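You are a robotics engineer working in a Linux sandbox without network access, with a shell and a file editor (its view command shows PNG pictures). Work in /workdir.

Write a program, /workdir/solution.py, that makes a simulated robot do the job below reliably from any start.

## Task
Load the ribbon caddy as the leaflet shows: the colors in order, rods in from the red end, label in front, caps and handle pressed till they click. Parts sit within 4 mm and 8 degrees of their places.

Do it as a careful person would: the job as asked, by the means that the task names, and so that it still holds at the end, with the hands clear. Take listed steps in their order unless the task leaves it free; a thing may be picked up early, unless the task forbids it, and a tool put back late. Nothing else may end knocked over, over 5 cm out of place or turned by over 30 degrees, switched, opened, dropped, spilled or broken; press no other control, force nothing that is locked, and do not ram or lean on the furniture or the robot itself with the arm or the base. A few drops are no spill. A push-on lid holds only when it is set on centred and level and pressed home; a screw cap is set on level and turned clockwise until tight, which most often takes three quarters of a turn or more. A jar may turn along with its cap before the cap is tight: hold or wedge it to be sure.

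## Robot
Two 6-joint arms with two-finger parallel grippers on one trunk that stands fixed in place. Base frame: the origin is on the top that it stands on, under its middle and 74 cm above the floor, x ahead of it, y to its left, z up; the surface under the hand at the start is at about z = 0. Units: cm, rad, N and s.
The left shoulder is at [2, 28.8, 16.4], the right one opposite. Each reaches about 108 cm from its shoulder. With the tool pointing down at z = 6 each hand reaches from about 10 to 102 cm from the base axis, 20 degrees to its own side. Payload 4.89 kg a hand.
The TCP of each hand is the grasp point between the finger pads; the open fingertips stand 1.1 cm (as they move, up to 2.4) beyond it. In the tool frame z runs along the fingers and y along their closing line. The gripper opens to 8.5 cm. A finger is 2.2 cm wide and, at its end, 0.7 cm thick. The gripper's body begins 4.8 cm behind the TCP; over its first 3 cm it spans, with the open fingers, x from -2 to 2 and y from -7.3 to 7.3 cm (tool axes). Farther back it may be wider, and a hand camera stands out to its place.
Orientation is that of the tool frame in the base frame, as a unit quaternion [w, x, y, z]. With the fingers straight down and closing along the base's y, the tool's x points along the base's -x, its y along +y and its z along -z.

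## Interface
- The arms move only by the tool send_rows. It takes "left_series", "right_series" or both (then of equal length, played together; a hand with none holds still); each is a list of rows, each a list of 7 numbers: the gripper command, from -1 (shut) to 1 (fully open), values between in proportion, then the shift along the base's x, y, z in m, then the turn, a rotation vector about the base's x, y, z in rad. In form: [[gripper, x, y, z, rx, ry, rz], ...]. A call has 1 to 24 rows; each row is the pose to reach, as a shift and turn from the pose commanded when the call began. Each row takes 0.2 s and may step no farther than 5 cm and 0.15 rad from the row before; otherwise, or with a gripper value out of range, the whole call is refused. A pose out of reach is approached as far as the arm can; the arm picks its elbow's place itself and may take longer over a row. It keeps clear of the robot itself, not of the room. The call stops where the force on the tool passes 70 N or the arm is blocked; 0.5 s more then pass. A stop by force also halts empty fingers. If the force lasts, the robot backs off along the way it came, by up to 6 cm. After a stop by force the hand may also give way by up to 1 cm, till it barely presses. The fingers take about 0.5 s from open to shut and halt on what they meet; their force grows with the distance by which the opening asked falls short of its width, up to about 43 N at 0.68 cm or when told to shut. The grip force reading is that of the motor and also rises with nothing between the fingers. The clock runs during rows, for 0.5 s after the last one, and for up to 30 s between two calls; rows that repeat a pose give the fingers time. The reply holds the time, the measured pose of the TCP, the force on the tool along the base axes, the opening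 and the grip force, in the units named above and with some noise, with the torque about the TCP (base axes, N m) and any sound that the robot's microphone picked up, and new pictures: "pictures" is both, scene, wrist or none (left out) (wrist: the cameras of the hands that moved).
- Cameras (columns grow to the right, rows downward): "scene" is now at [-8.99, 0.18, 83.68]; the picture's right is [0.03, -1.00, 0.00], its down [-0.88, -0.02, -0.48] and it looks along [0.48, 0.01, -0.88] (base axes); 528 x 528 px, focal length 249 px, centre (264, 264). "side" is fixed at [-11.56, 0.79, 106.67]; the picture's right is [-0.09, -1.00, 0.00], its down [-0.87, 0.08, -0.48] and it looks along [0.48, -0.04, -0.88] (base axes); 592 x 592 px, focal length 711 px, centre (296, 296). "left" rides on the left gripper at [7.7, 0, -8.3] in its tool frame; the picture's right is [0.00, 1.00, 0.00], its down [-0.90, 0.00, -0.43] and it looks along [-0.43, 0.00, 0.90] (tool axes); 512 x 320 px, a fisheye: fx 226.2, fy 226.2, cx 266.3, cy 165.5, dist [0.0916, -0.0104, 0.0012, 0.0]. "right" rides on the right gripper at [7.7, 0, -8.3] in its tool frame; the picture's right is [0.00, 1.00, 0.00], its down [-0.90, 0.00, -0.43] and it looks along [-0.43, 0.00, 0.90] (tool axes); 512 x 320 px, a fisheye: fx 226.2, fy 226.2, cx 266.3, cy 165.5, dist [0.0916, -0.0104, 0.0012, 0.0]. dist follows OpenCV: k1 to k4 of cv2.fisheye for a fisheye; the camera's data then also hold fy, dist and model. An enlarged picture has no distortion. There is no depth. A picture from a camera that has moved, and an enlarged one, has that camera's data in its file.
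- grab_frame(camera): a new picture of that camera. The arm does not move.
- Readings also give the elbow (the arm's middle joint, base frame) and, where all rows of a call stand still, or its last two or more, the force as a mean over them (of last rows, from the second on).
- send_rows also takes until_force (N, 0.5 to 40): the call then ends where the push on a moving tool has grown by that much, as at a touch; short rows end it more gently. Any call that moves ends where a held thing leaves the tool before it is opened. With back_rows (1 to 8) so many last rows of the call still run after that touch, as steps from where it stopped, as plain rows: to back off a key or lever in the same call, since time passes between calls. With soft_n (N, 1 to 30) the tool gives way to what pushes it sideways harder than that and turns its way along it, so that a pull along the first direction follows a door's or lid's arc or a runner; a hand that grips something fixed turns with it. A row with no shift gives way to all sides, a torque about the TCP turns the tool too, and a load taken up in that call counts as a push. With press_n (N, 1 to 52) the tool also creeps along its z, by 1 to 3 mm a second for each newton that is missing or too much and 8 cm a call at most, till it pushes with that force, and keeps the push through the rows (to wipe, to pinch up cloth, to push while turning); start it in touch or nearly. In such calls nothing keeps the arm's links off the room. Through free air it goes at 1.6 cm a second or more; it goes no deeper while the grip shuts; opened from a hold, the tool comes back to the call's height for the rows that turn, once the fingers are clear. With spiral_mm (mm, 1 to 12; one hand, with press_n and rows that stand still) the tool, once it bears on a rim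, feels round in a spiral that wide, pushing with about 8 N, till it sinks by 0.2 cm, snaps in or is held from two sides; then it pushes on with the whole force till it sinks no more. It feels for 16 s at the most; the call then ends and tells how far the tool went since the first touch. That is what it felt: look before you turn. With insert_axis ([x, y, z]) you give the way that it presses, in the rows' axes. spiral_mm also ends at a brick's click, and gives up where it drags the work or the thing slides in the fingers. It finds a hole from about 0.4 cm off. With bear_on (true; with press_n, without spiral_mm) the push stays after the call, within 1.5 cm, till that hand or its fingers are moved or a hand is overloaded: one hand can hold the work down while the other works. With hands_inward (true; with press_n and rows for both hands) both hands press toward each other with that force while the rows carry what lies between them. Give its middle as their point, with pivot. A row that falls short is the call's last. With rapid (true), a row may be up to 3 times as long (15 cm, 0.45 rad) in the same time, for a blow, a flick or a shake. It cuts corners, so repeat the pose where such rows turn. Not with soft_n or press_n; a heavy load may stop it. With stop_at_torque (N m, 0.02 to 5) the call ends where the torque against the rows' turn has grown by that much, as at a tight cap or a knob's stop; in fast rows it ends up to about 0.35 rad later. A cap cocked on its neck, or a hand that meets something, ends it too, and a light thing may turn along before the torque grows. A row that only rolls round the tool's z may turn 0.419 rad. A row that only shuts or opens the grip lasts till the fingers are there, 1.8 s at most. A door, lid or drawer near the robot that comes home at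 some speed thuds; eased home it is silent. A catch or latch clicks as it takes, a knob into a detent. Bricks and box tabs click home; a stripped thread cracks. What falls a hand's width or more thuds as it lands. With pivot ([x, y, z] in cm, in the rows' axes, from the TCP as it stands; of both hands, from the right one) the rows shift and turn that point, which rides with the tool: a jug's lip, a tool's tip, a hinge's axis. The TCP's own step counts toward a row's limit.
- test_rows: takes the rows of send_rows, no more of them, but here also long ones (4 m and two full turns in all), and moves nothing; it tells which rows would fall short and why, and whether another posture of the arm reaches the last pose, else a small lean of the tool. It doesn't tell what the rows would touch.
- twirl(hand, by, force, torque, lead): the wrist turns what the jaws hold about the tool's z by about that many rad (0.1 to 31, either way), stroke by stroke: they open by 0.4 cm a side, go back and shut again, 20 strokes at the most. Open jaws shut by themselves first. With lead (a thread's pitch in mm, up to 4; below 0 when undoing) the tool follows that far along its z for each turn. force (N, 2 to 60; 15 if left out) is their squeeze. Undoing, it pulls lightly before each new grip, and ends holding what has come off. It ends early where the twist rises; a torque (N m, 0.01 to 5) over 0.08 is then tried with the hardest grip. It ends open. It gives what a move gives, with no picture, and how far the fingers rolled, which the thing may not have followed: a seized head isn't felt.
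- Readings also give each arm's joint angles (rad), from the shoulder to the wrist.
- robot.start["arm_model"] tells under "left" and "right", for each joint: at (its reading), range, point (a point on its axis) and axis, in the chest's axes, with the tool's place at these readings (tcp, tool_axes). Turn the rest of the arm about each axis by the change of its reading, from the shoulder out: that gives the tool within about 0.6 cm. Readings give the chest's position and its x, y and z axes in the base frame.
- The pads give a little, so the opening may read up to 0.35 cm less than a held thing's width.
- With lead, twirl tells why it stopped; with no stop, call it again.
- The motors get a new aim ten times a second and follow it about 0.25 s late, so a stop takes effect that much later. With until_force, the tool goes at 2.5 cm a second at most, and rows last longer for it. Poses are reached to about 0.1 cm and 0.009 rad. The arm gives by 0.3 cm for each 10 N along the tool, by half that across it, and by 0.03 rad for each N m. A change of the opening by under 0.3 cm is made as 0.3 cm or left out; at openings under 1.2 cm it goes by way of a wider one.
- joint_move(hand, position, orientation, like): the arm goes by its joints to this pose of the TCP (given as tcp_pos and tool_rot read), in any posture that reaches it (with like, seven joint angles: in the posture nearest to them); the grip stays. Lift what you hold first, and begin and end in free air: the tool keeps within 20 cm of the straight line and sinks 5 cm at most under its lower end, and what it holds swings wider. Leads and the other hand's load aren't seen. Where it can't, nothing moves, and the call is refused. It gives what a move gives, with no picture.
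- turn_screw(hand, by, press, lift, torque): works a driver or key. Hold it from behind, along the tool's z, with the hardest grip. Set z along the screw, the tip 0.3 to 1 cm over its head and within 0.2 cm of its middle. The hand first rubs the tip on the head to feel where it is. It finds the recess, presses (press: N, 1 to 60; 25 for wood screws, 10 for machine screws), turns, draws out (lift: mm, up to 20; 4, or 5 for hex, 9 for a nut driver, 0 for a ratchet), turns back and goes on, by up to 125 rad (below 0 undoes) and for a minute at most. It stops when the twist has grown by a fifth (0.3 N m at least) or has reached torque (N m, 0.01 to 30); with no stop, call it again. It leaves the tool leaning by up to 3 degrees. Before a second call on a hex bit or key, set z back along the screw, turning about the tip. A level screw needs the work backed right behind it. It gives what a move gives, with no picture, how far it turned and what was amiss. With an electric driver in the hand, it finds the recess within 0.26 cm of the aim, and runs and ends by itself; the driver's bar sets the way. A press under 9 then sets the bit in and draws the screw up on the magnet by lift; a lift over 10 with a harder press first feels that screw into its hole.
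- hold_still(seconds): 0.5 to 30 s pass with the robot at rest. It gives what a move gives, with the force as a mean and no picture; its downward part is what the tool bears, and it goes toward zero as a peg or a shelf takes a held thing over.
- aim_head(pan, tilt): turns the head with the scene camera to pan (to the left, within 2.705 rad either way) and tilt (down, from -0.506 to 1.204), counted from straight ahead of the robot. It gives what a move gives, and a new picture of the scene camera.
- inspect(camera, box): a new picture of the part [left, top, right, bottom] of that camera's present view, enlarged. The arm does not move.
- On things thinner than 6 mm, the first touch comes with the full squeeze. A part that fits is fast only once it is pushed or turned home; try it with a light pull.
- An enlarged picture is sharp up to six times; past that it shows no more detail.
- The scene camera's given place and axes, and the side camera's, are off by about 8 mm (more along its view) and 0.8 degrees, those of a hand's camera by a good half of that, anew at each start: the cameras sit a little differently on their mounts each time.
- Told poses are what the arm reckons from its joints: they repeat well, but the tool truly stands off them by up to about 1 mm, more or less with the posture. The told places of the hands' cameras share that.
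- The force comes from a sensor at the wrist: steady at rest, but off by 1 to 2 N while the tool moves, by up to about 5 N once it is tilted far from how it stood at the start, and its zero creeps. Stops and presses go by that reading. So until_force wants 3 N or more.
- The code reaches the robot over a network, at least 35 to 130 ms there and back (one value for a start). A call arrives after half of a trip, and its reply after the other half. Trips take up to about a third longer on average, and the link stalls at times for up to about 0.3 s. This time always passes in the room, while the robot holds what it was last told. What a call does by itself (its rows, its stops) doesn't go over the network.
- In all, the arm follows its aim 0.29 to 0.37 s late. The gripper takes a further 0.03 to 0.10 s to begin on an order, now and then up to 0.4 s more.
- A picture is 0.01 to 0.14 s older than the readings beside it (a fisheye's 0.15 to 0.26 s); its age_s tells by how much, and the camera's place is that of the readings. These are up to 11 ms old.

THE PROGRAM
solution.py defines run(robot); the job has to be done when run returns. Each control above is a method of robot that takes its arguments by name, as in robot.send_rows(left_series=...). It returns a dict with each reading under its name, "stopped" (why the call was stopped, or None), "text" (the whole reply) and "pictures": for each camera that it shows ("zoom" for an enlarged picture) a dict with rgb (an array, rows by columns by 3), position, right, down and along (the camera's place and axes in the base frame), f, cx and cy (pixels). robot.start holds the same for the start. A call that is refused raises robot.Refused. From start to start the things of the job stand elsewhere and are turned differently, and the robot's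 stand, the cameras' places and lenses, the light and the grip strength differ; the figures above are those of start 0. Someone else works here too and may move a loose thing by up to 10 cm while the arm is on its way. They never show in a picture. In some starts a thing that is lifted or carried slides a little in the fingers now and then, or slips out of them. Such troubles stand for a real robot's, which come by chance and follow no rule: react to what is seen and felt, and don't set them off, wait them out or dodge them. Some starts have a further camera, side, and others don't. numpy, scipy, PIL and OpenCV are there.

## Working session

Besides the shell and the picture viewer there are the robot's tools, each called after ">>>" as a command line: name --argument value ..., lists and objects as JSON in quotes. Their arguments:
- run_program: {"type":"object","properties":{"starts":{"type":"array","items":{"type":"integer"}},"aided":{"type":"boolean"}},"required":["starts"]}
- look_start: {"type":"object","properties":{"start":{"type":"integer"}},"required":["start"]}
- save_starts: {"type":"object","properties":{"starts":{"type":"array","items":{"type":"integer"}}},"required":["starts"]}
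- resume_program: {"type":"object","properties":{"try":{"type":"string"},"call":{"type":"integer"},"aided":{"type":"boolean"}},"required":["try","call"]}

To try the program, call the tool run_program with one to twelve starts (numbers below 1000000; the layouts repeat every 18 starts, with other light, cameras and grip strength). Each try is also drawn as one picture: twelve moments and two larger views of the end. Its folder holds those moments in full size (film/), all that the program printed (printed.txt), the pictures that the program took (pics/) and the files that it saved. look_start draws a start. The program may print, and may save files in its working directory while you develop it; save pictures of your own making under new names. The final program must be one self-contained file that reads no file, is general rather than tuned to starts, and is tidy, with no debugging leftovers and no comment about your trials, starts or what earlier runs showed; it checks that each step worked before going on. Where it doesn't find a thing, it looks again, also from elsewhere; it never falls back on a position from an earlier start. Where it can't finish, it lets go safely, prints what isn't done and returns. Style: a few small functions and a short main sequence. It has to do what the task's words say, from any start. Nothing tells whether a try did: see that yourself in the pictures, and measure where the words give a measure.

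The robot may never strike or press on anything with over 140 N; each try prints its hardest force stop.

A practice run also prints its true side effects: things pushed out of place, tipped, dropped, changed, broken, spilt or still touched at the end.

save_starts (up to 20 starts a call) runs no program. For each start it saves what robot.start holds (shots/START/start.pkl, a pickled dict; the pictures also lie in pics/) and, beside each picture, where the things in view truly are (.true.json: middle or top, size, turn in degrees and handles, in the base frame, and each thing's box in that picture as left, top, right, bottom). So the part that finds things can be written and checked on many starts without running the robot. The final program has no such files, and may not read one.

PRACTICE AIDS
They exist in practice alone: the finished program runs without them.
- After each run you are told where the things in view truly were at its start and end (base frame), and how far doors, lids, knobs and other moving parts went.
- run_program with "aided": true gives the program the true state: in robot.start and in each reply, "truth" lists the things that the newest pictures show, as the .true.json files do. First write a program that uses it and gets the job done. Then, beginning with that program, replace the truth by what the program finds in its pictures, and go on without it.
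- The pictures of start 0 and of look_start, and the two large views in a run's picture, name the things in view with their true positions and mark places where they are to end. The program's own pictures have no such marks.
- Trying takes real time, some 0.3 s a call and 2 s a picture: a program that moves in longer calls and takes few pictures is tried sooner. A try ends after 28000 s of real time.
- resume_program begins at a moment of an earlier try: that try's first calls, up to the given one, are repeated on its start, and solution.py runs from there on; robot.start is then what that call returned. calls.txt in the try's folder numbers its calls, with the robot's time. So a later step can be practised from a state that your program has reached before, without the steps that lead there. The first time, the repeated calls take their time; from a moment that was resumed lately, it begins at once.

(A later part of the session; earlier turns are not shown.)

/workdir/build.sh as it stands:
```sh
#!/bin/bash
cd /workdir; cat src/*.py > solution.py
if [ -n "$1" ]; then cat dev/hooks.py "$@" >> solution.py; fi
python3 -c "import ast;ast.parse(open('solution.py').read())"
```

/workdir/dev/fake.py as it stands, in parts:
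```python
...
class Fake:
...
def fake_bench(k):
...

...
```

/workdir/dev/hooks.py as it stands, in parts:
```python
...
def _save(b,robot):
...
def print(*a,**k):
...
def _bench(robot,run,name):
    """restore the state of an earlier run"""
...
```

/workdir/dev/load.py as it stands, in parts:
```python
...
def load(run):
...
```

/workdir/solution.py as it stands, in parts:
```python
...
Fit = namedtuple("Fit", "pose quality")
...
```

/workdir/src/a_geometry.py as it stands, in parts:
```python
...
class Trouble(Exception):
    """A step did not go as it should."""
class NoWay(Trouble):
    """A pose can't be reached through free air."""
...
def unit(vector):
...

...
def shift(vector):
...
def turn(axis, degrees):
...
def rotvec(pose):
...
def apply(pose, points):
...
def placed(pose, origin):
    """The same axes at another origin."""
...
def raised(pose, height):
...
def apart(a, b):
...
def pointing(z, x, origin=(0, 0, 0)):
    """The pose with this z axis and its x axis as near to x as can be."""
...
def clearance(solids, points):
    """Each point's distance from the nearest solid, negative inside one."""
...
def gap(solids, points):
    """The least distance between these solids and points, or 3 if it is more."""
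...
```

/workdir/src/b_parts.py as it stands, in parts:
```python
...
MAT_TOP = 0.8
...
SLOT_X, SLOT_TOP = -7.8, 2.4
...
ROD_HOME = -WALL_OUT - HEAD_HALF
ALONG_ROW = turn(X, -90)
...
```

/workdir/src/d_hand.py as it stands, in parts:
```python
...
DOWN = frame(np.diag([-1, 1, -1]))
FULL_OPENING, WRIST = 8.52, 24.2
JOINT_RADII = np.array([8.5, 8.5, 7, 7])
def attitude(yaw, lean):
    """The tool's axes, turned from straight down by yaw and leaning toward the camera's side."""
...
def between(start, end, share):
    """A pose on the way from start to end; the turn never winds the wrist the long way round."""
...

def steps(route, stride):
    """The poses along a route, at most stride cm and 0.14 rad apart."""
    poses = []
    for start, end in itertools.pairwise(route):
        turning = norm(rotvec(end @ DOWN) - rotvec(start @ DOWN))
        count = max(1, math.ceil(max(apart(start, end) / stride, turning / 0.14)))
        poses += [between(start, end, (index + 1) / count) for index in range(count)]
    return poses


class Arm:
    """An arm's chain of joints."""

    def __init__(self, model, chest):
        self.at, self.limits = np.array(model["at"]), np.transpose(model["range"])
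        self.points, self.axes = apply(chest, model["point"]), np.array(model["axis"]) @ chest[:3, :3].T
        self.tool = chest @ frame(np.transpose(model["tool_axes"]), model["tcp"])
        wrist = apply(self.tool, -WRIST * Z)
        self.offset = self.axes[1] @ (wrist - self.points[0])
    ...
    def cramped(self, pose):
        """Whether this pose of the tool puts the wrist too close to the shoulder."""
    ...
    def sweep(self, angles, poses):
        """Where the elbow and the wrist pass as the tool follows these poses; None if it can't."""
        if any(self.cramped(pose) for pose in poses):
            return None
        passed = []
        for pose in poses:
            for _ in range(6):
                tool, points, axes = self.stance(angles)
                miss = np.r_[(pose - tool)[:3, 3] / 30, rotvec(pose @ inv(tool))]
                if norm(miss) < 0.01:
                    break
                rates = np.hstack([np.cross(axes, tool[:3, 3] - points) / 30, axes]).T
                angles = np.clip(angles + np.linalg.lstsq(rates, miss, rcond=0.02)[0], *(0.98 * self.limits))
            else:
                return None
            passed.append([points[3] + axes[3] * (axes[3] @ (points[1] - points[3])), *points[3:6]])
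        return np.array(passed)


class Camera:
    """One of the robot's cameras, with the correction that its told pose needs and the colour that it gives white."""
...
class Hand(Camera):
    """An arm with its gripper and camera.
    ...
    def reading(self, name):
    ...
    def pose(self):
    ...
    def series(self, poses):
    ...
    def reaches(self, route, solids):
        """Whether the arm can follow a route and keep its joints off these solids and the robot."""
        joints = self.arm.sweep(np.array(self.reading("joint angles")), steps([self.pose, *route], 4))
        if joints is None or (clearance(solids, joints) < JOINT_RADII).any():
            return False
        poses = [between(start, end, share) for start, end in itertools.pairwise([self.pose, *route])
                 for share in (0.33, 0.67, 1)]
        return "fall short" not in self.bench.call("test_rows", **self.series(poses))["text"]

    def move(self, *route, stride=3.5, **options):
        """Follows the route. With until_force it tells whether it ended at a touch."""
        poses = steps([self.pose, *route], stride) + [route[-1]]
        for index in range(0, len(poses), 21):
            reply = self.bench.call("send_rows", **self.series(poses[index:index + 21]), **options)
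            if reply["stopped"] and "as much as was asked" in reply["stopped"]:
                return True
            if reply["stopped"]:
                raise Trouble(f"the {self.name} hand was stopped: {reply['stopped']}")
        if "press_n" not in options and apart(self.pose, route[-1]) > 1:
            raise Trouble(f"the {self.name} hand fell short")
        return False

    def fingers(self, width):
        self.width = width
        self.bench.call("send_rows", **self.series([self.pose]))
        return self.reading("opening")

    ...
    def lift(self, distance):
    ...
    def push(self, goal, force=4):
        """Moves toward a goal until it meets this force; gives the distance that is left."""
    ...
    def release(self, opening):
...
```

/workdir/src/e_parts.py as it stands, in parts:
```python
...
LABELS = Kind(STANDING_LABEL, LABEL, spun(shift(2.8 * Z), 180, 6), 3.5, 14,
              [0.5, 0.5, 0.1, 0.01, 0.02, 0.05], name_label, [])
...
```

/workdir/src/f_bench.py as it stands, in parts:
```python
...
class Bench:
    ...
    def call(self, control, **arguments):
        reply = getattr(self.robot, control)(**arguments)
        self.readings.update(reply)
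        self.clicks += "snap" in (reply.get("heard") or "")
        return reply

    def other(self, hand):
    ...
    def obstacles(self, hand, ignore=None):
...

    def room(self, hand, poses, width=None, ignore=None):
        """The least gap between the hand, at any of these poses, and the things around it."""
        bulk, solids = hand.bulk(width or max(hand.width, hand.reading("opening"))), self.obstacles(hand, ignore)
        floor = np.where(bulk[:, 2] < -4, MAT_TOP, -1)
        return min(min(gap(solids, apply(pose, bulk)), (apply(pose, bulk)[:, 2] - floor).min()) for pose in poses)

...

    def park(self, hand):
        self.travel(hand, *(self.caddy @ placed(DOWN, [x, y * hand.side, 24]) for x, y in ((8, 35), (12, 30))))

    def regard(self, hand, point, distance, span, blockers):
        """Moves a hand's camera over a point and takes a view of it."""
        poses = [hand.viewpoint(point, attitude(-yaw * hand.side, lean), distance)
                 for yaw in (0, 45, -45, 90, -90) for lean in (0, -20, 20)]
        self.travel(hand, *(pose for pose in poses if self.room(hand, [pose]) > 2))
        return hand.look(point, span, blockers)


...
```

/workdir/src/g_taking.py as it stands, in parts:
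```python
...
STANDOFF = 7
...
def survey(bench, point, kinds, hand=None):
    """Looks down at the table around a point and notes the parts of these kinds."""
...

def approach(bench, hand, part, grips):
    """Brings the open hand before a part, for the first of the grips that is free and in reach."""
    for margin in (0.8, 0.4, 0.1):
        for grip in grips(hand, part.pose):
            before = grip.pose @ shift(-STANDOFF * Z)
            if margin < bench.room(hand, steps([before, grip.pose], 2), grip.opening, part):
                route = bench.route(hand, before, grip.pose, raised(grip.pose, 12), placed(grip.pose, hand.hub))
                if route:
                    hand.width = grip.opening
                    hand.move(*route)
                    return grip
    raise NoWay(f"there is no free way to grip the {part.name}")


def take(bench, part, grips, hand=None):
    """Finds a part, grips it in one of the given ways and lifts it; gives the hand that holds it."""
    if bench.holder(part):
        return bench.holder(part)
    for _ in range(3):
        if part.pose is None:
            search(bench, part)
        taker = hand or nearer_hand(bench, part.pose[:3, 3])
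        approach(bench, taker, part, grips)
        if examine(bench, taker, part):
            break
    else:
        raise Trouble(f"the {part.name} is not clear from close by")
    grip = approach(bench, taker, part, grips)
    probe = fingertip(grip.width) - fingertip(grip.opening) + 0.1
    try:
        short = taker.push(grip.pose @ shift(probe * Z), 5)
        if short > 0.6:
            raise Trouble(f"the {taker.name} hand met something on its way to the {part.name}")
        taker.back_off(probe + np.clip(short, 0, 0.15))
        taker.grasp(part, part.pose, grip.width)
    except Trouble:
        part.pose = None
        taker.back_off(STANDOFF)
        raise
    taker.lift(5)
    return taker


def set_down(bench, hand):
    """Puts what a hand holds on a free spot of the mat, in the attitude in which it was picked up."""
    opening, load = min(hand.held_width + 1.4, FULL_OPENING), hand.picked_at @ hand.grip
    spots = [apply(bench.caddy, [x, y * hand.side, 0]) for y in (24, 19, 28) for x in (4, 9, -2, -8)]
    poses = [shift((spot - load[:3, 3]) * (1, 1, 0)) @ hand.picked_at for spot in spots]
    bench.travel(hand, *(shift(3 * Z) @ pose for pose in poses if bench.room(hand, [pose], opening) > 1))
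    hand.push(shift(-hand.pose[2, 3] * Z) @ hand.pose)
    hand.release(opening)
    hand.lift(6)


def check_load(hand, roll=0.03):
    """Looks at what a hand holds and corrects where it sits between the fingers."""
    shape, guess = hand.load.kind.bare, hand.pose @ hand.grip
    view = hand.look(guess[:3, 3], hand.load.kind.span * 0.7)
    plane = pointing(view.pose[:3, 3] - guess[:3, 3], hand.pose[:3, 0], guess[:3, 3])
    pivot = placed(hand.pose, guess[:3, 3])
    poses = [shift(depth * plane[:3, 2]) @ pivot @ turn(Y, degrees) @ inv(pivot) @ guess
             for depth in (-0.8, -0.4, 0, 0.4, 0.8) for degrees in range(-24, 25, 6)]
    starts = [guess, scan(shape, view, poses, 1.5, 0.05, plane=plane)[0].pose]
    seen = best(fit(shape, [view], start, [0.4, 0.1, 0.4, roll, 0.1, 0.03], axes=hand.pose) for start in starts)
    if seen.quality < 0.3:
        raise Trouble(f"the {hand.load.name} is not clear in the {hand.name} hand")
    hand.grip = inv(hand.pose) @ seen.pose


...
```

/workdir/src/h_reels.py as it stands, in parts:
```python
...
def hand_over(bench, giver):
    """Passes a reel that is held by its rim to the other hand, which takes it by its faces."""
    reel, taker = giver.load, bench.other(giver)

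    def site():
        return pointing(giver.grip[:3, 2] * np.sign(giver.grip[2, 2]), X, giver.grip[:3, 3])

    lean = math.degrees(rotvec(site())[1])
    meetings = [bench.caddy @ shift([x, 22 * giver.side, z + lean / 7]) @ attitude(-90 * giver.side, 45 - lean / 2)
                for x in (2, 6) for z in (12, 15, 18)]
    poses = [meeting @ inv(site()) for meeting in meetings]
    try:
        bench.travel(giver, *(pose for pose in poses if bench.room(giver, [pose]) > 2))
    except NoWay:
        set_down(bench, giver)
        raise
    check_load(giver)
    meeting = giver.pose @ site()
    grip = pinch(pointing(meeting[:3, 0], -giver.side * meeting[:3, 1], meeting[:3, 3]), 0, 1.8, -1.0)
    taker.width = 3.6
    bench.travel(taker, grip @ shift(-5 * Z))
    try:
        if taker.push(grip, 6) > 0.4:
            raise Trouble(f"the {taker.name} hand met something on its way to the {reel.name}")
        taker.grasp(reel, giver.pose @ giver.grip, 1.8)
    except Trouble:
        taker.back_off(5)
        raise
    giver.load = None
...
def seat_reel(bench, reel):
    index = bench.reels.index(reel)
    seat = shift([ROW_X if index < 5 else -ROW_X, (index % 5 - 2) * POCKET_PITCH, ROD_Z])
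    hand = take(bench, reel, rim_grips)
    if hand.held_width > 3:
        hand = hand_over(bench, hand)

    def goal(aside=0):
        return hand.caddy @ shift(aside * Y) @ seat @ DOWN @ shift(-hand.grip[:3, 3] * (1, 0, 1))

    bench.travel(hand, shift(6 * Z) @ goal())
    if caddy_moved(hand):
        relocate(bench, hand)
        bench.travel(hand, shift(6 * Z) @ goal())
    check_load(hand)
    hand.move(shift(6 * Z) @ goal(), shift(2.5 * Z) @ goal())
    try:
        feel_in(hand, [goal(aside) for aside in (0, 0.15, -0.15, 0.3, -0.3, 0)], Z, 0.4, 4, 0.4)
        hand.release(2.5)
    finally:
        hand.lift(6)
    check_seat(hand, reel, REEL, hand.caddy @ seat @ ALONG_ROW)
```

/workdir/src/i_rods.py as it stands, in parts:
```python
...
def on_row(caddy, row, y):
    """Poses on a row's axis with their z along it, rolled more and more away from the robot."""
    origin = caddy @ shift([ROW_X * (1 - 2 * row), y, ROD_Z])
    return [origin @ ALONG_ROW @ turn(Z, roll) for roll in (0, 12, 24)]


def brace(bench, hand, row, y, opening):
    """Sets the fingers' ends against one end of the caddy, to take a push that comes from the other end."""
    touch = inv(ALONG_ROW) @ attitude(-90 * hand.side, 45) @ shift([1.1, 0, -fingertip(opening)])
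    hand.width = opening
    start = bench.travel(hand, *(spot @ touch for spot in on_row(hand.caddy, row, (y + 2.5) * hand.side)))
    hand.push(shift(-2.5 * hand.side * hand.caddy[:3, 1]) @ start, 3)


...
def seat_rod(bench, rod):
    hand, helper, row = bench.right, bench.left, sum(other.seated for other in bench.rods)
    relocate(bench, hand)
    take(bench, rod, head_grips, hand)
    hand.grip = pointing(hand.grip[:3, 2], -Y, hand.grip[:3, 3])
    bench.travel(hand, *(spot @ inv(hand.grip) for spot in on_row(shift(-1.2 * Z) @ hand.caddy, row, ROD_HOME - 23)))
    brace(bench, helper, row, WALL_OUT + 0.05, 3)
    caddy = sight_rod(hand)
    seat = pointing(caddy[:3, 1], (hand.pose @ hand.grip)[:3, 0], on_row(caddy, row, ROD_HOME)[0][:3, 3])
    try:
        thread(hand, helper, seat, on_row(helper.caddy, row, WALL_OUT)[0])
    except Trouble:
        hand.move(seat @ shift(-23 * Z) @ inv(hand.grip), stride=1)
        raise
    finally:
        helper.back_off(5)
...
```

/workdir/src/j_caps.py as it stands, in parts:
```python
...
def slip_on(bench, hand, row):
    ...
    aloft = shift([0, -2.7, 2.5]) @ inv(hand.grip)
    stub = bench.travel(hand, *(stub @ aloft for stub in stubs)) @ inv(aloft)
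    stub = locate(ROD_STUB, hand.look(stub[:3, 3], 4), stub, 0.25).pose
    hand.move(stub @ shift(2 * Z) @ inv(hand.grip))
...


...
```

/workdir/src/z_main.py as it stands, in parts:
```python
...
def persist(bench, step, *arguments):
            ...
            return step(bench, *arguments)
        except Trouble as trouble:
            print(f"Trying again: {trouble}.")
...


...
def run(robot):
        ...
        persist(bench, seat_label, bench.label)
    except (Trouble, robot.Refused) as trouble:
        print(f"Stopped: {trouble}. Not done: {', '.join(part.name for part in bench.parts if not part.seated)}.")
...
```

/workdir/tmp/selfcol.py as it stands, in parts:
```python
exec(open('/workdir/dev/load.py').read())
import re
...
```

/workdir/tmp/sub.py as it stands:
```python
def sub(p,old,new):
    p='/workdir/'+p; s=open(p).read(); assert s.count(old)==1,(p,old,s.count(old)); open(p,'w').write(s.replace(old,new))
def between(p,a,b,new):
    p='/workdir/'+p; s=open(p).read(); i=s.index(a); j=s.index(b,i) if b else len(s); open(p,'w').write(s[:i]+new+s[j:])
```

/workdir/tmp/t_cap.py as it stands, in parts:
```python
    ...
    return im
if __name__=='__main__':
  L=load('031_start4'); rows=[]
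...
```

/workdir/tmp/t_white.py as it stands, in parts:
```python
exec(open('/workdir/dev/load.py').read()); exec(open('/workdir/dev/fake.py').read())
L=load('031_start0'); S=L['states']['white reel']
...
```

```bash
cd /workdir && python3 - <<'EOF'
exec(open('/workdir/tmp/sub.py').read())
between('src/d_hand.py','    def move(','    def fingers','''    def move(self, *route, stride=3.5, **options):
        """Follows the route, resting briefly at each corner. With until_force it tells whether it ended at a touch."""
        poses = steps([self.pose, *np.repeat(route, 2, axis=0)], stride)
        for index in range(0, len(poses), 21):
            batch = poses[index:index + 21]
            stopped = self.bench.call("send_rows", **self.series(batch), **options)["stopped"]
            if stopped and "as much as was asked" in stopped:
                return True
            if stopped or apart(self.pose, batch[-1]) > 1:
                raise Trouble(f"the {self.name} hand was stopped: {stopped or 'it fell short'}")
        return False

''')
sub('src/f_bench.py','''        reply = getattr(self.robot, control)(**arguments)
''','''        try:
            reply = getattr(self.robot, control)(**arguments)
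        except self.robot.Refused as refusal:
            raise Trouble(f"{control} was refused: {refusal}") from refusal
''')
between('src/f_bench.py','    def room(','    def park','''    def gaps(self, hand, poses, ignore=None):
        """The gap between the hand and the things around it at each of these poses."""
        bulk, solids = hand.bulk(max(hand.width, hand.reading("opening"))), self.obstacles(hand, ignore)
        floor = np.where(bulk[:, 2] < -4, MAT_TOP, -1)
        return (min(gap(solids, points), (points[:, 2] - floor).min()) for points in (apply(p, bulk) for p in poses))

    def room(self, hand, pose):
        return min(self.gaps(hand, [pose]))

    def route(self, hand, goal, *onward):
        """The lowest way through free air to a goal from which the onward poses are in reach, or None.

        Near its ends a way may be as tight as they are; elsewhere it keeps 2 cm off everything.
        """
        here = hand.pose
        if any(hand.arm.cramped(pose) for pose in steps([goal, goal, *onward], 4)):
            return None
        ends = [(end[:2, 3], self.room(hand, end) - 0.1) for end in (here, goal)]
        for stops in ([here, goal], [here, placed(here, hand.hub), placed(goal, hand.hub), goal]):
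            for height in (7, 12, 17, 23, 30):
                route = [raised(stop, height) for stop in stops] + [goal]
                poses = steps([here, *route], 2)
                needs = (min(2, *(room + 0.2 * norm(pose[:2, 3] - spot) for spot, room in ends)) for pose in poses)
                if (all(room > need for room, need in zip(self.gaps(hand, poses), needs))
                        and hand.reaches([*route, *onward], self.obstacles(hand))):
                    return route
        return None

    def travel(self, hand, *goals, margin=0.1, onward=0 * Z):
        """Takes the hand to the first of these goals that is free and from which it can shift onward."""
        for goal in goals:
            route = self.room(hand, goal) > margin and self.route(hand, goal, shift(onward) @ goal)
            if route:
                hand.move(*route)
                return goal
        raise NoWay(f"the {hand.name} hand finds no free way")

''')
sub('src/f_bench.py','self.travel(hand, *(pose for pose in poses if self.room(hand, [pose]) > 2))','self.travel(hand, *poses, margin=2)')
between('src/g_taking.py','def approach','def take','''def approach(bench, hand, part, grips):
    """Brings the open hand before a part, for the first of the grips that is free and in reach."""
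    for least, most in ((0.8, 9), (0.4, 0.8), (0.1, 0.4)):
        for grip in grips(hand, part.pose):
            before, hand.width = grip.pose @ shift(-STANDOFF * Z), grip.opening
            if least < min(bench.gaps(hand, steps([before, grip.pose], 2), part)) <= most:
                route = bench.route(hand, before, grip.pose, raised(grip.pose, 12), placed(grip.pose, hand.hub))
                if route:
                    hand.move(*route)
                    return grip
    raise NoWay(f"there is no free way to grip the {part.name}")


''')
between('src/g_taking.py','def set_down','def check_load','''def set_down(bench, hand, elsewhere=False):
    """Puts what a hand holds back where it lay, or elsewhere on the mat, in the attitude in which it lay."""
    origin = (hand.picked_at @ hand.grip)[:3, 3]
    spots = [apply(bench.caddy, [x, y * hand.side, 0]) for y in (24, 19, 28) for x in (9, 4, -2, -8)]
    poses = [shift((spot - origin) * (1, 1, 0)) @ hand.picked_at for spot in [origin, *spots][elsewhere:]]
    bench.travel(hand, *(shift(3 * Z) @ pose for pose in poses if bench.room(hand, pose) > 1.2 * elsewhere),
                 onward=-3 * Z)
    hand.push(shift(-hand.pose[2, 3] * Z) @ hand.pose)
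    hand.release(min(hand.held_width + 1.2, FULL_OPENING))
    hand.lift(6)


''')
sub('src/h_reels.py','''        bench.travel(giver, *(pose for pose in poses if bench.room(giver, [pose]) > 2))
    except NoWay:
        set_down(bench, giver)
''','''        bench.travel(giver, *poses, margin=2)
    except NoWay:
        set_down(bench, giver, elsewhere=True)
''')
sub('src/h_reels.py','bench.travel(taker, grip @ shift(-5 * Z))','bench.travel(taker, grip @ shift(-5 * Z), onward=5 * grip[:3, 2])')
sub('src/h_reels.py','''[goal(aside) for aside in (0, 0.15, -0.15, 0.3, -0.3, 0)], Z, 0.4, 4, 0.4)''','''[shift(0.25 * Z) @ goal(aside) for aside in (0, 0.15, -0.15, 0.3, -0.3, 0)], Z, 0.65, 4, 0.4)''')
sub('src/i_rods.py','for roll in (0, 12, 24)]','for roll in (0, 12, 24, 36)]')
sub('src/i_rods.py','''    hand.width = opening
    start = bench.travel(hand, *(spot @ touch for spot in on_row(hand.caddy, row, (y + 2.5) * hand.side)))
    hand.push(shift(-2.5 * hand.side * hand.caddy[:3, 1]) @ start, 3)
''','''    hand.width, inward = opening, -2.5 * hand.side * hand.caddy[:3, 1]
    starts = [spot @ touch for spot in on_row(hand.caddy, row, (y + 2.5) * hand.side)]
    hand.push(shift(inward) @ bench.travel(hand, *starts, onward=1.4 * inward), 3)
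''')
sub('src/i_rods.py','''    bench.travel(hand, *(spot @ inv(hand.grip) for spot in on_row(shift(-1.2 * Z) @ hand.caddy, row, ROD_HOME - 23)))
''','''    starts = [spot @ inv(hand.grip) for spot in on_row(shift(-1.2 * Z) @ hand.caddy, row, ROD_HOME - 23)]
    bench.travel(hand, *starts, onward=23 * hand.caddy[:3, 1])
''')
sub('src/j_caps.py','''    stub = bench.travel(hand, *(stub @ aloft for stub in stubs)) @ inv(aloft)
''','''    stub = bench.travel(hand, *(stub @ aloft for stub in stubs), onward=(0, -2, -2.7)) @ inv(aloft)
''')
sub('src/z_main.py','except (Trouble, robot.Refused) as trouble','except Trouble as trouble')
EOF
cat > dev/dry.py <<'EOF'
# dry run of the whole job on the kinematic stand-in; vision is replaced by the model
exec(open('/workdir/dev/load.py').read()); exec(open('/workdir/dev/fake.py').read())
import time
Fake.Refused=KeyError
def reelpose(t,c):
    P=shift(t['centre'])
    if t['tilt']>3:
        l=np.subtract(t['centre'],c[:3,3]); d=np.array([np.sign(l[0])*(l[0]<-15 or l[0]>10.5),np.sign(l[1])*(abs(l[1])>29),0.]); d=unit(d+[0,1e-3*l[1],0]); P=P@turn(np.cross(Z,d),t['tilt'])
    return P
def setup(k):
    b,T=fake_bench(k)
    for r in b.reels:
        t=[t for t in T if t['name'].startswith(r.name.split()[0]+' satin')]
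        if t: r.pose=reelpose(t[0],b.caddy)
    for p,t in zip(b.rods,[t for t in T if 'headed' in t['name']]): p.pose=shift(t['centre'])@ALONG_ROW@shift(-10.4*Z)
    for p,t in zip(b.caps,[t for t in T if 'cap' in t['name'].split()]): p.pose=shift(t['centre'])
    for t in T:
        if 'label' in t['name']: b.label.pose=shift(t['centre'])
        if 'handle' in t['name']: b.handle.pose=shift(t['centre'])@turn(Z,t['yaw']+90)
    for p in b.parts:
        if p.pose is not None: p.place=apply(p.pose,p.kind.shape.middle)
    for h in b.hands: b.park(h)
    return b,T
examine=lambda *a:True
check_load=lambda *a,**k:None
sight_cap=lambda *a:None
caddy_moved=lambda h:False
def check_seat(hand,part,shape,seat): part.pose,part.seated=seat,True
Camera.look=lambda *a,**k:None
def relocate(b,h): b.regard(h,apply(b.caddy,4*Z),28,30,[])
locate=lambda shape,view,guess,*a,**k:Fit(guess,1)
sight_rod=lambda h:h.caddy
sight_tip=lambda *a:0*Z
def press(b,*a): b.clicks+=1
def search(b,p): raise Trouble('lost '+p.name)
_grasp=Hand.grasp
def grasp(s,part,pose,width):
    f=Hand.fingers; s.fingers=lambda w:f(s,width); _grasp(s,part,pose,width); del s.fingers
Hand.grasp=grasp
_sd=set_down
def set_down(b,h,**k):
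    print('   set down',h.load.name); h.push=lambda g,*a:h.move(shift(-3*Z)@h.pose); _sd(b,h,**k); del h.push
def job(b):
    todo=[(seat_reel,r) for r in b.reels]+[(seat_rod,r) for r in sorted(b.rods,key=lambda r:-r.place[0])]+[(seat_cap,c) for c in b.caps]+[(seat_handle,b.handle),(seat_label,b.label)]
    for step,p in todo:
        if p.pose is None: print('   missing',p.name); p.seated=True; continue
        at=p.pose[:2,3].round(1); t0=time.time()
        for n in range(2):
            try: step(b,p); break
            except Trouble as e:
                import traceback; print('  ',p.name,at,'FAIL',e,[f.name for f in traceback.extract_tb(e.__traceback__)][1:])
        else:
            p.pose=None; p.seated=True
            for h in b.hands:
                h.load=None; h.lift(10)
        if time.time()-t0>8: print('  ',p.name,at,'%.0fs'%(time.time()-t0))
if __name__=='__main__':
  for k in map(int,sys.argv[1:]):
    b,T=setup(k); t0=time.time(); print('layout',k,b.caddy[:2,3]); job(b)
EOF
sed -i 's/            if part.seated:\n            part.pose = motion/XX/' src/f_bench.py
(timeout 560 python3 dev/dry.py 0 1 2 3 4 5 6 7 8 > tmp/o1.txt 2>&1 & timeout 560 python3 dev/dry.py 9 10 11 12 13 14 15 16 17 > tmp/o2.txt 2>&1; wait); cat tmp/o1.txt tmp/o2.txt
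```

```text
layout 0 [29.4  -2.65]
   set down white reel
   white reel [14.7 28.5] FAIL the left hand finds no free way ['seat_reel', 'hand_over', 'travel']
layout 1 [34.4   2.35]
   pink reel [ 17.6 -16.7] 10s
layout 2 [34.4   2.35]
layout 3 [34.4   2.35]
layout 4 [29.4   2.35]
layout 5 [34.4   2.35]
layout 6 [34.4  12.35]
   brown reel [19.9 41.8] 12s
layout 7 [34.4   2.35]
layout 8 [34.4   2.35]
layout 9 [34.4   2.35]
layout 10 [34.4   2.35]
layout 11 [34.4   2.35]
layout 12 [34.4   2.35]
layout 13 [34.4  -7.65]
   set down brown reel
   brown reel [17.  25.6] FAIL the left hand finds no free way ['seat_reel', 'hand_over', 'set_down', 'set_down', 'travel']
   set down brown reel
   brown reel [17.  25.6] FAIL the left hand finds no free way ['seat_reel', 'hand_over', 'set_down', 'set_down', 'travel']
   brown reel [17.  25.6] 19s
   orange reel [ 40.6 -32.3] FAIL the left hand finds no free way ['seat_reel', 'hand_over', 'travel']
   orange reel [ 40.6 -32.3] FAIL the left hand finds no free way ['seat_reel', 'hand_over', 'travel']
   red reel [44.1 21.2] FAIL there is no free way to grip the red reel ['seat_reel', 'take', 'approach']
   red reel [44.1 21.2] FAIL there is no free way to grip the red reel ['seat_reel', 'take', 'approach']
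   red reel [44.1 21.2] 104s
   pink reel [ 42.4 -40.5] FAIL the left hand finds no free way ['seat_reel', 'hand_over', 'travel']
   pink reel [ 42.4 -40.5] FAIL the left hand finds no free way ['seat_reel', 'hand_over', 'travel']
   handle [47.7 -8.2] FAIL there is no free way to grip the handle ['seat_handle', 'lower_in', 'take', 'approach']
   handle [47.7 -8.2] FAIL there is no free way to grip the handle ['seat_handle', 'lower_in', 'take', 'approach']
layout 14 [34.4   2.35]
layout 15 [34.4   2.35]
layout 16 [34.4   2.35]
layout 17 [34.4   2.35]
```

```bash
cd /workdir && cat > tmp/t_ho.py <<'EOF'
exec(open('/workdir/dev/dry.py').read().split("if __name__")[0])
for k,name in((0,'white'),(13,'brown'),(6,'brown')):
    b,T=setup(k); r=[r for r in b.reels if r.name.startswith(name)][0]
    for o in b.reels[:b.reels.index(r)]: o.pose=None
    g=take(b,r,rim_grips)
    site=pointing(g.grip[:3, 2] * np.sign(g.grip[2, 2]), X, g.grip[:3, 3]); lean = math.degrees(rotvec(site)[1])
    print(k,'lean',lean,g.pose[:3].round(2).tolist(),'room',b.room(g,g.pose))
    for x in (2,6,10):
      for z in (12,18,24):
        m=b.caddy @ shift([x, 22 * g.side, z + lean / 7]) @ attitude(-90 * g.side, 45 - lean / 2); p=m@inv(site)
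        print('  ',x,z,'room %.1f'%b.room(g,p),'cramped',g.arm.cramped(p),'hub cramped',g.arm.cramped(placed(p,g.hub)),g.arm.cramped(raised(placed(p,g.hub),30)),bool(b.route(g,p)))
EOF
python3 tmp/t_ho.py
```

```text
0 lean 29.999999999999993 [[0.22, -0.97, -0.13, 14.8], [-0.84, -0.26, 0.48, 28.11], [-0.5, 0.0, -0.87, 8.46]] room 3
   2 12 room 3.0 cramped False hub cramped False False False
   2 18 room 3.0 cramped False hub cramped False False False
   2 24 room 3.0 cramped False hub cramped False False False
   6 12 room 3.0 cramped False hub cramped False False False
   6 18 room 3.0 cramped False hub cramped False False False
   6 24 room 3.0 cramped False hub cramped False False False
   10 12 room 3.0 cramped False hub cramped False False False
   10 18 room 3.0 cramped False hub cramped False False False
   10 24 room 3.0 cramped False hub cramped False False False
13 lean 45.00000000000002 [[0.44, -0.87, -0.25, 17.12], [-0.7, -0.5, 0.51, 25.23], [-0.56, -0.05, -0.82, 8.05]] room 3
   2 12 room 3.0 cramped False hub cramped False False False
   2 18 room 3.0 cramped False hub cramped False False False
   2 24 room 3.0 cramped False hub cramped False False False
   6 12 room 3.0 cramped False hub cramped False False False
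   6 18 room 3.0 cramped False hub cramped False False False
   6 24 room 3.0 cramped False hub cramped False False False
   10 12 room 3.0 cramped False hub cramped False False False
   10 18 room 3.0 cramped False hub cramped False False False
   10 24 room 3.0 cramped False hub cramped False False False
6 lean 45.00000000000001 [[0.5, -0.71, -0.5, 20.39], [-0.5, -0.71, 0.5, 41.31], [-0.71, 0.0, -0.71, 8.35]] room 3
   2 12 room 3.0 cramped False hub cramped False False True
   2 18 room 3.0 cramped False hub cramped False False True
   2 24 room 3.0 cramped False hub cramped False False True
   6 12 room 3.0 cramped False hub cramped False False True
   6 18 room 3.0 cramped False hub cramped False False True
   6 24 room 3.0 cramped False hub cramped False False True
   10 12 room 3.0 cramped False hub cramped False False True
   10 18 room 3.0 cramped False hub cramped False False True
   10 24 room 3.0 cramped False hub cramped False False True
```

```bash
cd /workdir && cat > tmp/t_ho.py <<'EOF'
exec(open('/workdir/dev/dry.py').read().split("if __name__")[0])
for k,name in((0,'white'),(13,'brown')):
    b,T=setup(k); r=[r for r in b.reels if r.name.startswith(name)][0]
    for o in b.reels[:b.reels.index(r)]: o.pose=None
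    g=take(b,r,rim_grips)
    site=pointing(g.grip[:3, 2] * np.sign(g.grip[2, 2]), X, g.grip[:3, 3]); lean = math.degrees(rotvec(site)[1])
    p=b.caddy @ shift([6, 22 * g.side, 15 + lean / 7]) @ attitude(-90 * g.side, 45 - lean / 2)@inv(site)
    here=g.pose; print(np.degrees(rotvec(here@DOWN)),np.degrees(rotvec(p@DOWN)),g.reading('joint angles'))
    for height in (17,30):
        route=[raised(s,height) for s in [here,placed(here,g.hub),placed(p,g.hub),p]]+[p]
        for a,c in zip([here]+route,route):
            S=steps([a,c],4); print(height,'room %.1f'%min(b.gaps(g,S)),'cramped',[int(g.arm.cramped(s)) for s in S])
        J=g.arm.sweep(np.array(g.reading('joint angles')),steps([here,*route],4))
        print(None if J is None else (clearance(b.obstacles(g),J)-JOINT_RADII).min(0))
EOF
python3 tmp/t_ho.py
```

```text
[ 27.409 -21.031 102.29 ] [-46.724 -46.724 -80.928] [np.float64(0.6391924671610131), np.float64(-0.40551017992997995), np.float64(0.0), np.float64(2.5691616414492557), np.float64(1.7386643402773831), np.float64(1.8865787290583218), np.float64(2.540132024691145)]
17 room 3.0 cramped [0, 0, 0]
17 room 3.0 cramped [0, 0, 0, 0, 0, 0, 0]
17 room 3.0 cramped [0, 0, 0, 0, 0, 0, 0, 0, 0, 0, 0, 0, 0, 0, 0, 0, 0, 0, 0, 0, 0, 0, 0, 0, 0]
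17 room 3.0 cramped [0, 0]
17 room 3.0 cramped [0]
[ 9.453 -0.314  6.42  11.047]
30 room 3.0 cramped [0, 0, 0, 0, 0, 0]
30 room 3.0 cramped [0, 0, 0, 0, 0, 0, 0]
30 room 3.0 cramped [0, 0, 0, 0, 0, 0, 0, 0, 0, 0, 0, 0, 0, 0, 0, 0, 0, 0, 0, 0, 0, 0, 0, 0, 0]
30 room 3.0 cramped [0, 0]
30 room 3.0 cramped [0, 0, 0]
[ 8.031 -1.184  6.421 11.049]
[ 34.273 -23.44  116.554] [-52.44  -52.44  -78.482] [np.float64(0.6297144387331898), np.float64(-0.1846123190518045), np.float64(0.0), np.float64(2.445835256779867), np.float64(1.7166541963058266), np.float64(1.8385340991935253), np.float64(2.8135314445731083)]
17 room 3.0 cramped [0, 0, 0]
17 room 3.0 cramped [0, 0, 0, 0, 0, 0, 0]
17 room 3.0 cramped [0, 0, 0, 0, 0, 0, 0, 0, 0, 0, 0, 0, 0, 0, 0, 0, 0, 1, 1, 1, 1, 1, 0, 0, 0, 0, 0]
17 room 3.0 cramped [0, 0]
17 room 3.0 cramped [0]
None
30 room 3.0 cramped [0, 0, 0, 0, 0, 0]
30 room 3.0 cramped [0, 0, 0, 0, 0, 0, 0]
30 room 3.0 cramped [0, 0, 0, 0, 0, 0, 0, 0, 0, 0, 0, 0, 0, 0, 0, 0, 0, 0, 0, 0, 0, 0, 0, 0, 0, 0, 0]
30 room 3.0 cramped [0]
30 room 3.0 cramped [0, 0]
[ 8.523 -2.071  1.99  10.306]
```

```bash
cd /workdir && python3 - <<'EOF'
exec(open('/workdir/tmp/sub.py').read())
between('src/d_hand.py','def steps(','class Arm','''def steps(route, stride, swing=0.14):
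    """The poses along a route, at most stride cm and swing rad apart."""
    poses = []
    for start, end in itertools.pairwise(route):
        turning = norm(rotvec(end @ DOWN) - rotvec(start @ DOWN))
        count = max(1, math.ceil(max(apart(start, end) / stride, turning / swing)))
        poses += [between(start, end, (index + 1) / count) for index in range(count)]
    return poses


''')
between('src/d_hand.py','        poses = [between(start, end, share) for start','    def move','''        rows = self.series(steps([self.pose, *route], 25, 0.7))
        return "fall short" not in self.bench.call("test_rows", **rows)["text"]

''')
sub('src/f_bench.py','''        for stops in ([here, goal], [here, placed(here, hand.hub), placed(goal, hand.hub), goal]):
            for height in (7, 12, 17, 23, 30):
                route = [raised(stop, height) for stop in stops] + [goal]
''','''        for turns in ([], [here, goal], [here, DOWN, goal]):
            stops = [here, *(placed(axes, hand.hub) for axes in turns), goal]
            for height in (7, 12, 17, 23, 30):
                route = [raised(stop, height) for stop in stops] + [goal]
''')
EOF
(timeout 560 python3 dev/dry.py 0 6 > tmp/o1.txt 2>&1 & timeout 560 python3 dev/dry.py 13 > tmp/o2.txt 2>&1; wait); cat tmp/o1.txt tmp/o2.txt; grep -E "label|handle|cap|rod" runs/032_start7/trace.txt | head -0; sed -n '/== rod1/,$p' runs/032_start7/trace.txt | grep -vE "caddy|take|brace" | cut -c1-100
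```

```text
layout 0 [29.4  -2.65]
layout 6 [34.4  12.35]
   brown reel [19.9 41.8] 16s
layout 13 [34.4  -7.65]
   brown reel [17.  25.6] 19s
   orange reel [ 40.6 -32.3] FAIL the left hand finds no free way ['seat_reel', 'hand_over', 'travel']
   orange reel [ 40.6 -32.3] FAIL the left hand finds no free way ['seat_reel', 'hand_over', 'travel']
   red reel [44.1 21.2] FAIL there is no free way to grip the red reel ['seat_reel', 'take', 'approach']
   red reel [44.1 21.2] FAIL there is no free way to grip the red reel ['seat_reel', 'take', 'approach']
   red reel [44.1 21.2] 125s
   pink reel [ 42.4 -40.5] FAIL the left hand finds no free way ['seat_reel', 'hand_over', 'travel']
   pink reel [ 42.4 -40.5] FAIL the left hand finds no free way ['seat_reel', 'hand_over', 'travel']
   white reel [32.5 16.3] FAIL there is no free way to grip the white reel ['seat_reel', 'take', 'approach']
   white reel [32.5 16.3] FAIL there is no free way to grip the white reel ['seat_reel', 'take', 'approach']
   white reel [32.5 16.3] 134s
   rod [ 23.6 -18.3] FAIL the left hand finds no free way ['seat_rod', 'brace', 'travel']
   rod [ 23.6 -18.3] FAIL the left hand finds no free way ['seat_rod', 'brace', 'travel']
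   rod [ 23.6 -18.3] 11s
   rod [ 20.  -18.3] FAIL the left hand finds no free way ['seat_rod', 'brace', 'travel']
   rod [ 20.  -18.3] FAIL the left hand finds no free way ['seat_rod', 'brace', 'travel']
   rod [ 20.  -18.3] 11s
   cap [23.   7.3] FAIL the left hand finds no free way ['seat_cap', 'relocate', 'regard', 'travel']
   cap [23.   7.3] FAIL the left hand finds no free way ['seat_cap', 'relocate', 'regard', 'travel']
   cap [23.   7.3] 26s
   cap [23.  11.8] FAIL the left hand finds no free way ['seat_cap', 'relocate', 'regard', 'travel']
   cap [23.  11.8] FAIL the left hand finds no free way ['seat_cap', 'relocate', 'regard', 'travel']
   cap [23.  11.8] 25s
   handle [47.7 -8.2] FAIL the left hand finds no free way ['seat_handle', 'lower_in', 'park', 'travel']
   handle [47.7 -8.2] FAIL the left hand finds no free way ['seat_handle', 'lower_in', 'park', 'travel']
   label [ 23.  -25.2] FAIL the left hand finds no free way ['seat_label', 'lower_in', 'park', 'travel']
   label [ 23.  -25.2] FAIL the left hand finds no free way ['seat_label', 'lower_in', 'park', 'travel']
[453] == rod1 call 453 t 613
[471] locate ROD_HEAD 0.60 [0.03 0.02 0.17]
[471] locate ROD_END 0.84 [-0.05 -0.   -0.19]
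[473] push right feel_in left -0.04 F [-0.9 -1.4 -0.3]
[476] push right feel_in left -0.04 F [-0.4 -1.4 -0.4]
[477] locate HOLE 0.41 [-0.03 -0.    0.02]
[477] tip [-0.04 -0.   -0.27]
[479] locate HOLE 0.50 [-0.03 -0.    0.02]
[479] tip [-0.06 -0.   -0.02]
[480] push right thread left 0.02 F [ 0.2 -3.3 -3.2]
[483] == rod0 call 483 t 660
[511] locate ROD_HEAD 0.63 [ 0.02 -0.08  0.19]
[511] locate ROD_END 0.87 [0.01 0.   0.3 ]
[513] push right feel_in left -0.00 F [-0.4 -1.4 -0.3]
[516] push right feel_in left -0.02 F [ 0.  -1.5 -0.3]
[517] locate HOLE 0.38 [ 0.   -0.    0.01]
[517] tip [-0.1  -0.   -0.15]
[519] locate HOLE 0.33 [-0.01 -0.    0.03]
[519] tip [ 0.06  0.   -0.03]
[520] push right thread left 0.06 F [ 0.2 -1.6 -0.6]
[523] == cap0 call 523 t 710
[542] locate ROD_STUB 0.42 [-0.07 -0.    0.01]
[544] load cap moved [0.04 0.04 0.  ]
[546] push left feel_in left 0.04 F [ 1.7  0.2 -0.1]
[552]   [552] sound [('heard', 'snap')]
[556] seat cap 0.63 [-0.03  0.04 -0.14]
[557] == cap1 call 557 t 755
[575] locate ROD_STUB 0.43 [ 0.01  0.   -0.01]
[577] load cap moved [0.   0.04 0.06]
[579] push left feel_in left -0.05 F [1.7 1.7 0. ]
[584]   [584] sound [('heard', 'snap')]
[588] seat cap 0.59 [-0.03  0.05 -0.06]
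[589] == handle call 589 t 797
[606] load right moved [0.16 0.08 0.12] [ 0.08 -2.58 -0.33] at [0.13 0.08 2.81]
[608] push right feel_in left 0.02 F [ 1.1 -0.2  1.3]
[631] seat handle 0.71 [ 0.07  0.06 -0.01]
[633] push right seat_handle left 2.57 F [ 0.3 -1.4  2.2]
[642]   [642] sound [('heard', 'snap')]
[644] == label call 644 t 867
[661] load right moved [-0.08  0.    0.18] [ 0.   -1.05 -0.09] at [-0.1   0.    3.29]
[663] push right feel_in left 0.79 F [ 0.5 -1.1  2. ]
[665] push right feel_in left 0.64 F [ 0.4 -1.3  1.3]
[667] push right feel_in left 0.78 F [ 0.  -1.1  1.4]
[669] push right feel_in left 0.76 F [ 0.  -1.1  1.4]
[671] push right feel_in left 0.78 F [ 0.5 -1.2  1.3]
[673] push right feel_in left 0.74 F [ 0.2 -1.1  1.5]
[675] push right feel_in left 0.77 F [ 0.5 -1.3  2.1]
[677] push right feel_in left 0.72 F [ 0.  -1.   1.5]
[679] push right feel_in left 0.76 F [ 0.3 -1.1  1.8]
[681] push right feel_in left 0.74 F [ 0.  -1.4  1.4]
[683] push right feel_in left 0.74 F [ 0.  -1.5  2. ]
[685] push right feel_in left 0.72 F [ 0.5 -0.8  1.7]
[687] push right feel_in left 0.74 F [ 0.2 -1.3  1.2]
[689] push right feel_in left 0.72 F [ 0.2 -1.5  2.1]
[691] push right feel_in left 0.71 F [ 0.2 -1.3  1.1]
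[693] push right feel_in left 0.71 F [ 0.  -1.5  1.4]
[695] push right feel_in left 0.74 F [ 0.6 -1.5  1.8]
[697] push right feel_in left 0.74 F [ 0.4 -1.   1.8]
[699] push right feel_in left 0.70 F [ 0.2 -1.6  2.2]
[699] Trying again: the label does not go in.
[708] load right moved [-0.05  0.    0.05] [ 0.   -0.78 -0.03] at [-0.15  0.    3.33]
[710] push right feel_in left 0.24 F [ 0.3 -0.2  0.5]
[711] push right seat_label left 0.18 F [-0.3  1.6  1.9]
[714] seat label 0.51 [ 0.   -0.03 -0.  ]
[718] == end call 718 t 966
```

```bash
cd /workdir && cat > tmp/t_ho.py <<'EOF'
exec(open('/workdir/dev/dry.py').read().split("if __name__")[0])
b,T=setup(13); r=b.reels[5]
for o in b.reels[:5]: o.pose=None
seat_reel(b,r); g=b.left
p=b.caddy@placed(DOWN,[8,35,24]); here=g.pose; print(here.round(2),np.round(g.reading('joint angles'),2),g.arm.cramped(here))
for height in (17,30):
    route=[raised(s,height) for s in [here,placed(here,g.hub),placed(DOWN,g.hub),p]]+[p]
    for a,c in zip([here]+route,route):
        S=steps([a,c],4); print(height,'room %.1f'%min(b.gaps(g,S)),'cramped',[int(g.arm.cramped(s)) for s in S])
    J=g.arm.sweep(np.array(g.reading('joint angles')),steps([here,*route],4))
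    print(None if J is None else (clearance(b.obstacles(g),J)-JOINT_RADII).round(1).T)
EOF
python3 tmp/t_ho.py
```

```text
[[-0.    1.    0.   36.4 ]
 [ 0.38  0.   -0.92 22.09]
 [-0.92 -0.   -0.38 22.37]
 [ 0.    0.    0.    1.  ]] [-0.53 -0.34  0.    2.36  1.13  0.65 -2.57] False
17 room 3.0 cramped [0]
17 room 3.0 cramped [0, 0, 0]
17 room 3.0 cramped [0, 0, 0, 0, 0, 0, 0, 0, 0, 0, 0, 0, 0, 0]
17 room 3.0 cramped [0, 0, 0, 0]
17 room 3.0 cramped [0]
[[10.4 11.8 13.3 14.6 13.7 13.1 12.8 12.9 13.4 14.1 15.  15.9 16.8 17.5 18.1 18.3 18.3 18.  17.9 17.5 16.9 16.1 16.1]
 [15.2 13.3 11.5  9.9 10.7 11.3 11.4 11.1 10.6  9.8  8.8  7.8  7.   6.3  5.9  5.8  6.   6.4  6.3  6.5  7.   7.7  7.7]
 [-1.3 -0.2  0.9  2.   3.   3.9  4.8  5.7  6.6  7.5  8.6  9.9 11.2 12.7 14.2 15.8 17.3 18.8 16.5 14.4 12.4 10.5 10.5]
 [ 9.6 11.2 12.6 14.  15.  16.  17.  18.  19.1 20.2 21.3 22.6 22.8 22.2 21.6 21.5 21.6 21.2 23.3 25.1 25.  23.2 23.2]]
30 room 3.0 cramped [0, 0]
30 room 3.0 cramped [0, 0]
30 room 3.0 cramped [0, 0, 0, 0, 0, 0, 0, 0, 0, 0, 0, 0, 0, 0]
30 room 3.0 cramped [0, 0, 0]
30 room 3.0 cramped [0, 0]
[[ 9.3  8.7 10.4 11.9 11.1 10.6 10.6 11.1 12.1 13.3 14.7 16.1 17.3 18.3 17.8 17.4 17.4 17.7 18.4 17.3 16.1 16.1 16.1]
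 [16.3 16.9 14.5 12.5 13.3 13.7 13.6 13.  11.9 10.6  9.1  7.7  6.5  5.6  4.9  4.7  4.8  5.2  5.7  6.6  7.6  7.6  7.7]
 [-1.2 -1.2  0.3  2.   3.   3.9  4.8  5.7  6.6  7.5  8.6  9.9 11.2 12.7 14.2 15.8 17.3 18.8 15.8 13.1 10.5 10.5 10.5]
 [ 9.8  9.7 11.9 14.  15.  16.  17.  18.  19.1 20.2 21.3 22.6 22.8 22.2 21.6 21.5 21.6 22.1 24.1 25.7 23.2 23.2 23.2]]
```

```bash
cd /workdir && python3 - <<'EOF'
exec(open('/workdir/tmp/sub.py').read())
sub('src/d_hand.py','''        joints = self.arm.sweep(np.array(self.reading("joint angles")), steps([self.pose, *route], 4))
        if joints is None or (clearance(solids, joints) < JOINT_RADII).any():
            return False
''','''        joints = self.arm.sweep(np.array(self.reading("joint angles")), [self.pose, *steps([self.pose, *route], 4)])
        if joints is None:
            return False
        gaps = clearance(solids, joints)
        if (gaps < np.minimum(JOINT_RADII, gaps[0] - 0.3)).any():
            return False
''')
sub('src/d_hand.py','''        if any(self.cramped(pose) for pose in poses):
            return None
''','''        if any(self.cramped(pose) for pose in poses[2:]):
            return None
''')
sub('src/h_reels.py','''    meetings = [bench.caddy @ shift([x, 22 * giver.side, z + lean / 7]) @ attitude(-90 * giver.side, 45 - lean / 2)
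                for x in (2, 6) for z in (12, 15, 18)]
''','''    meetings = [bench.caddy @ shift([x, y * giver.side, z + lean / 7]) @ attitude(-90 * giver.side, 45 - lean / 2)
                for y in (22, 17) for x in (2, 6) for z in (12, 15, 18)]
''')
sub('src/h_reels.py','bench.travel(giver, *poses, margin=2)','bench.travel(giver, *poses, margin=2, onward=-7 * poses[0][:3, 2])')
EOF
(timeout 560 python3 dev/dry.py 0 6 4 11 > tmp/o1.txt 2>&1 & timeout 560 python3 dev/dry.py 13 > tmp/o2.txt 2>&1; wait); cat tmp/o1.txt tmp/o2.txt
cat > dev/lab1.py <<'EOF'
def run(robot):
    b=_bench(robot,'030_start0','label'); h=b.right
    try:
        for x in b.hands: x.white=np.array([200,190,175.])
        relocate(b,h)
        survey(b,apply(b.caddy,[-11.4,-17.5,2]),[LABELS])
        take(b,b.label,label_grips,h)
        seat = h.caddy @ shift([SLOT_X, 0, 2.9]) @ turn(Z, 0 if (h.pose @ h.grip)[1, 1] > 0 else 180)
        b.travel(h, seat @ shift(4 * Z) @ inv(h.grip))
        g0=h.grip; check_load(h,.003); print('grip',(h.grip-g0)[:3,3],np.degrees(rotvec(h.grip@inv(g0))))
        for off in ([0,0],[.2,0],[0,.25],[-.2,-.2],[.12,.12],[-.3,0]):
            h.move(seat@shift([*off,1.5])@inv(h.grip))
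            t0=b.readings['time_s']
            r=b.call('send_rows',**h.series([h.pose]*3),press_n=6,spiral_mm=4)
            print(off,'t %.1f'%(r['time_s']-t0),(inv(seat)@h.pose@h.grip)[:3,3],r['stopped'],[l for l in r['text'].split('\n') if ':' not in l[:22] or 'feel' in l or 'spiral' in l][:3],h.reading('wrist_force'))
            h.lift(2)
            g0=h.grip; check_load(h,.003); print('   grip',(h.grip-g0)[:3,3],np.degrees(rotvec(h.grip@inv(g0))))
        print(caddy_moved(h))
    finally: _save(b,robot)
EOF
./build.sh dev/lab1.py
```

```text
layout 0 [29.4  -2.65]
layout 6 [34.4  12.35]
   brown reel [19.9 41.8] 13s
layout 4 [29.4   2.35]
layout 11 [34.4   2.35]
layout 13 [34.4  -7.65]
   brown reel [17.  25.6] 20s
   handle [47.7 -8.2] FAIL there is no free way to grip the handle ['seat_handle', 'lower_in', 'take', 'approach']
   handle [47.7 -8.2] FAIL there is no free way to grip the handle ['seat_handle', 'lower_in', 'take', 'approach']
```

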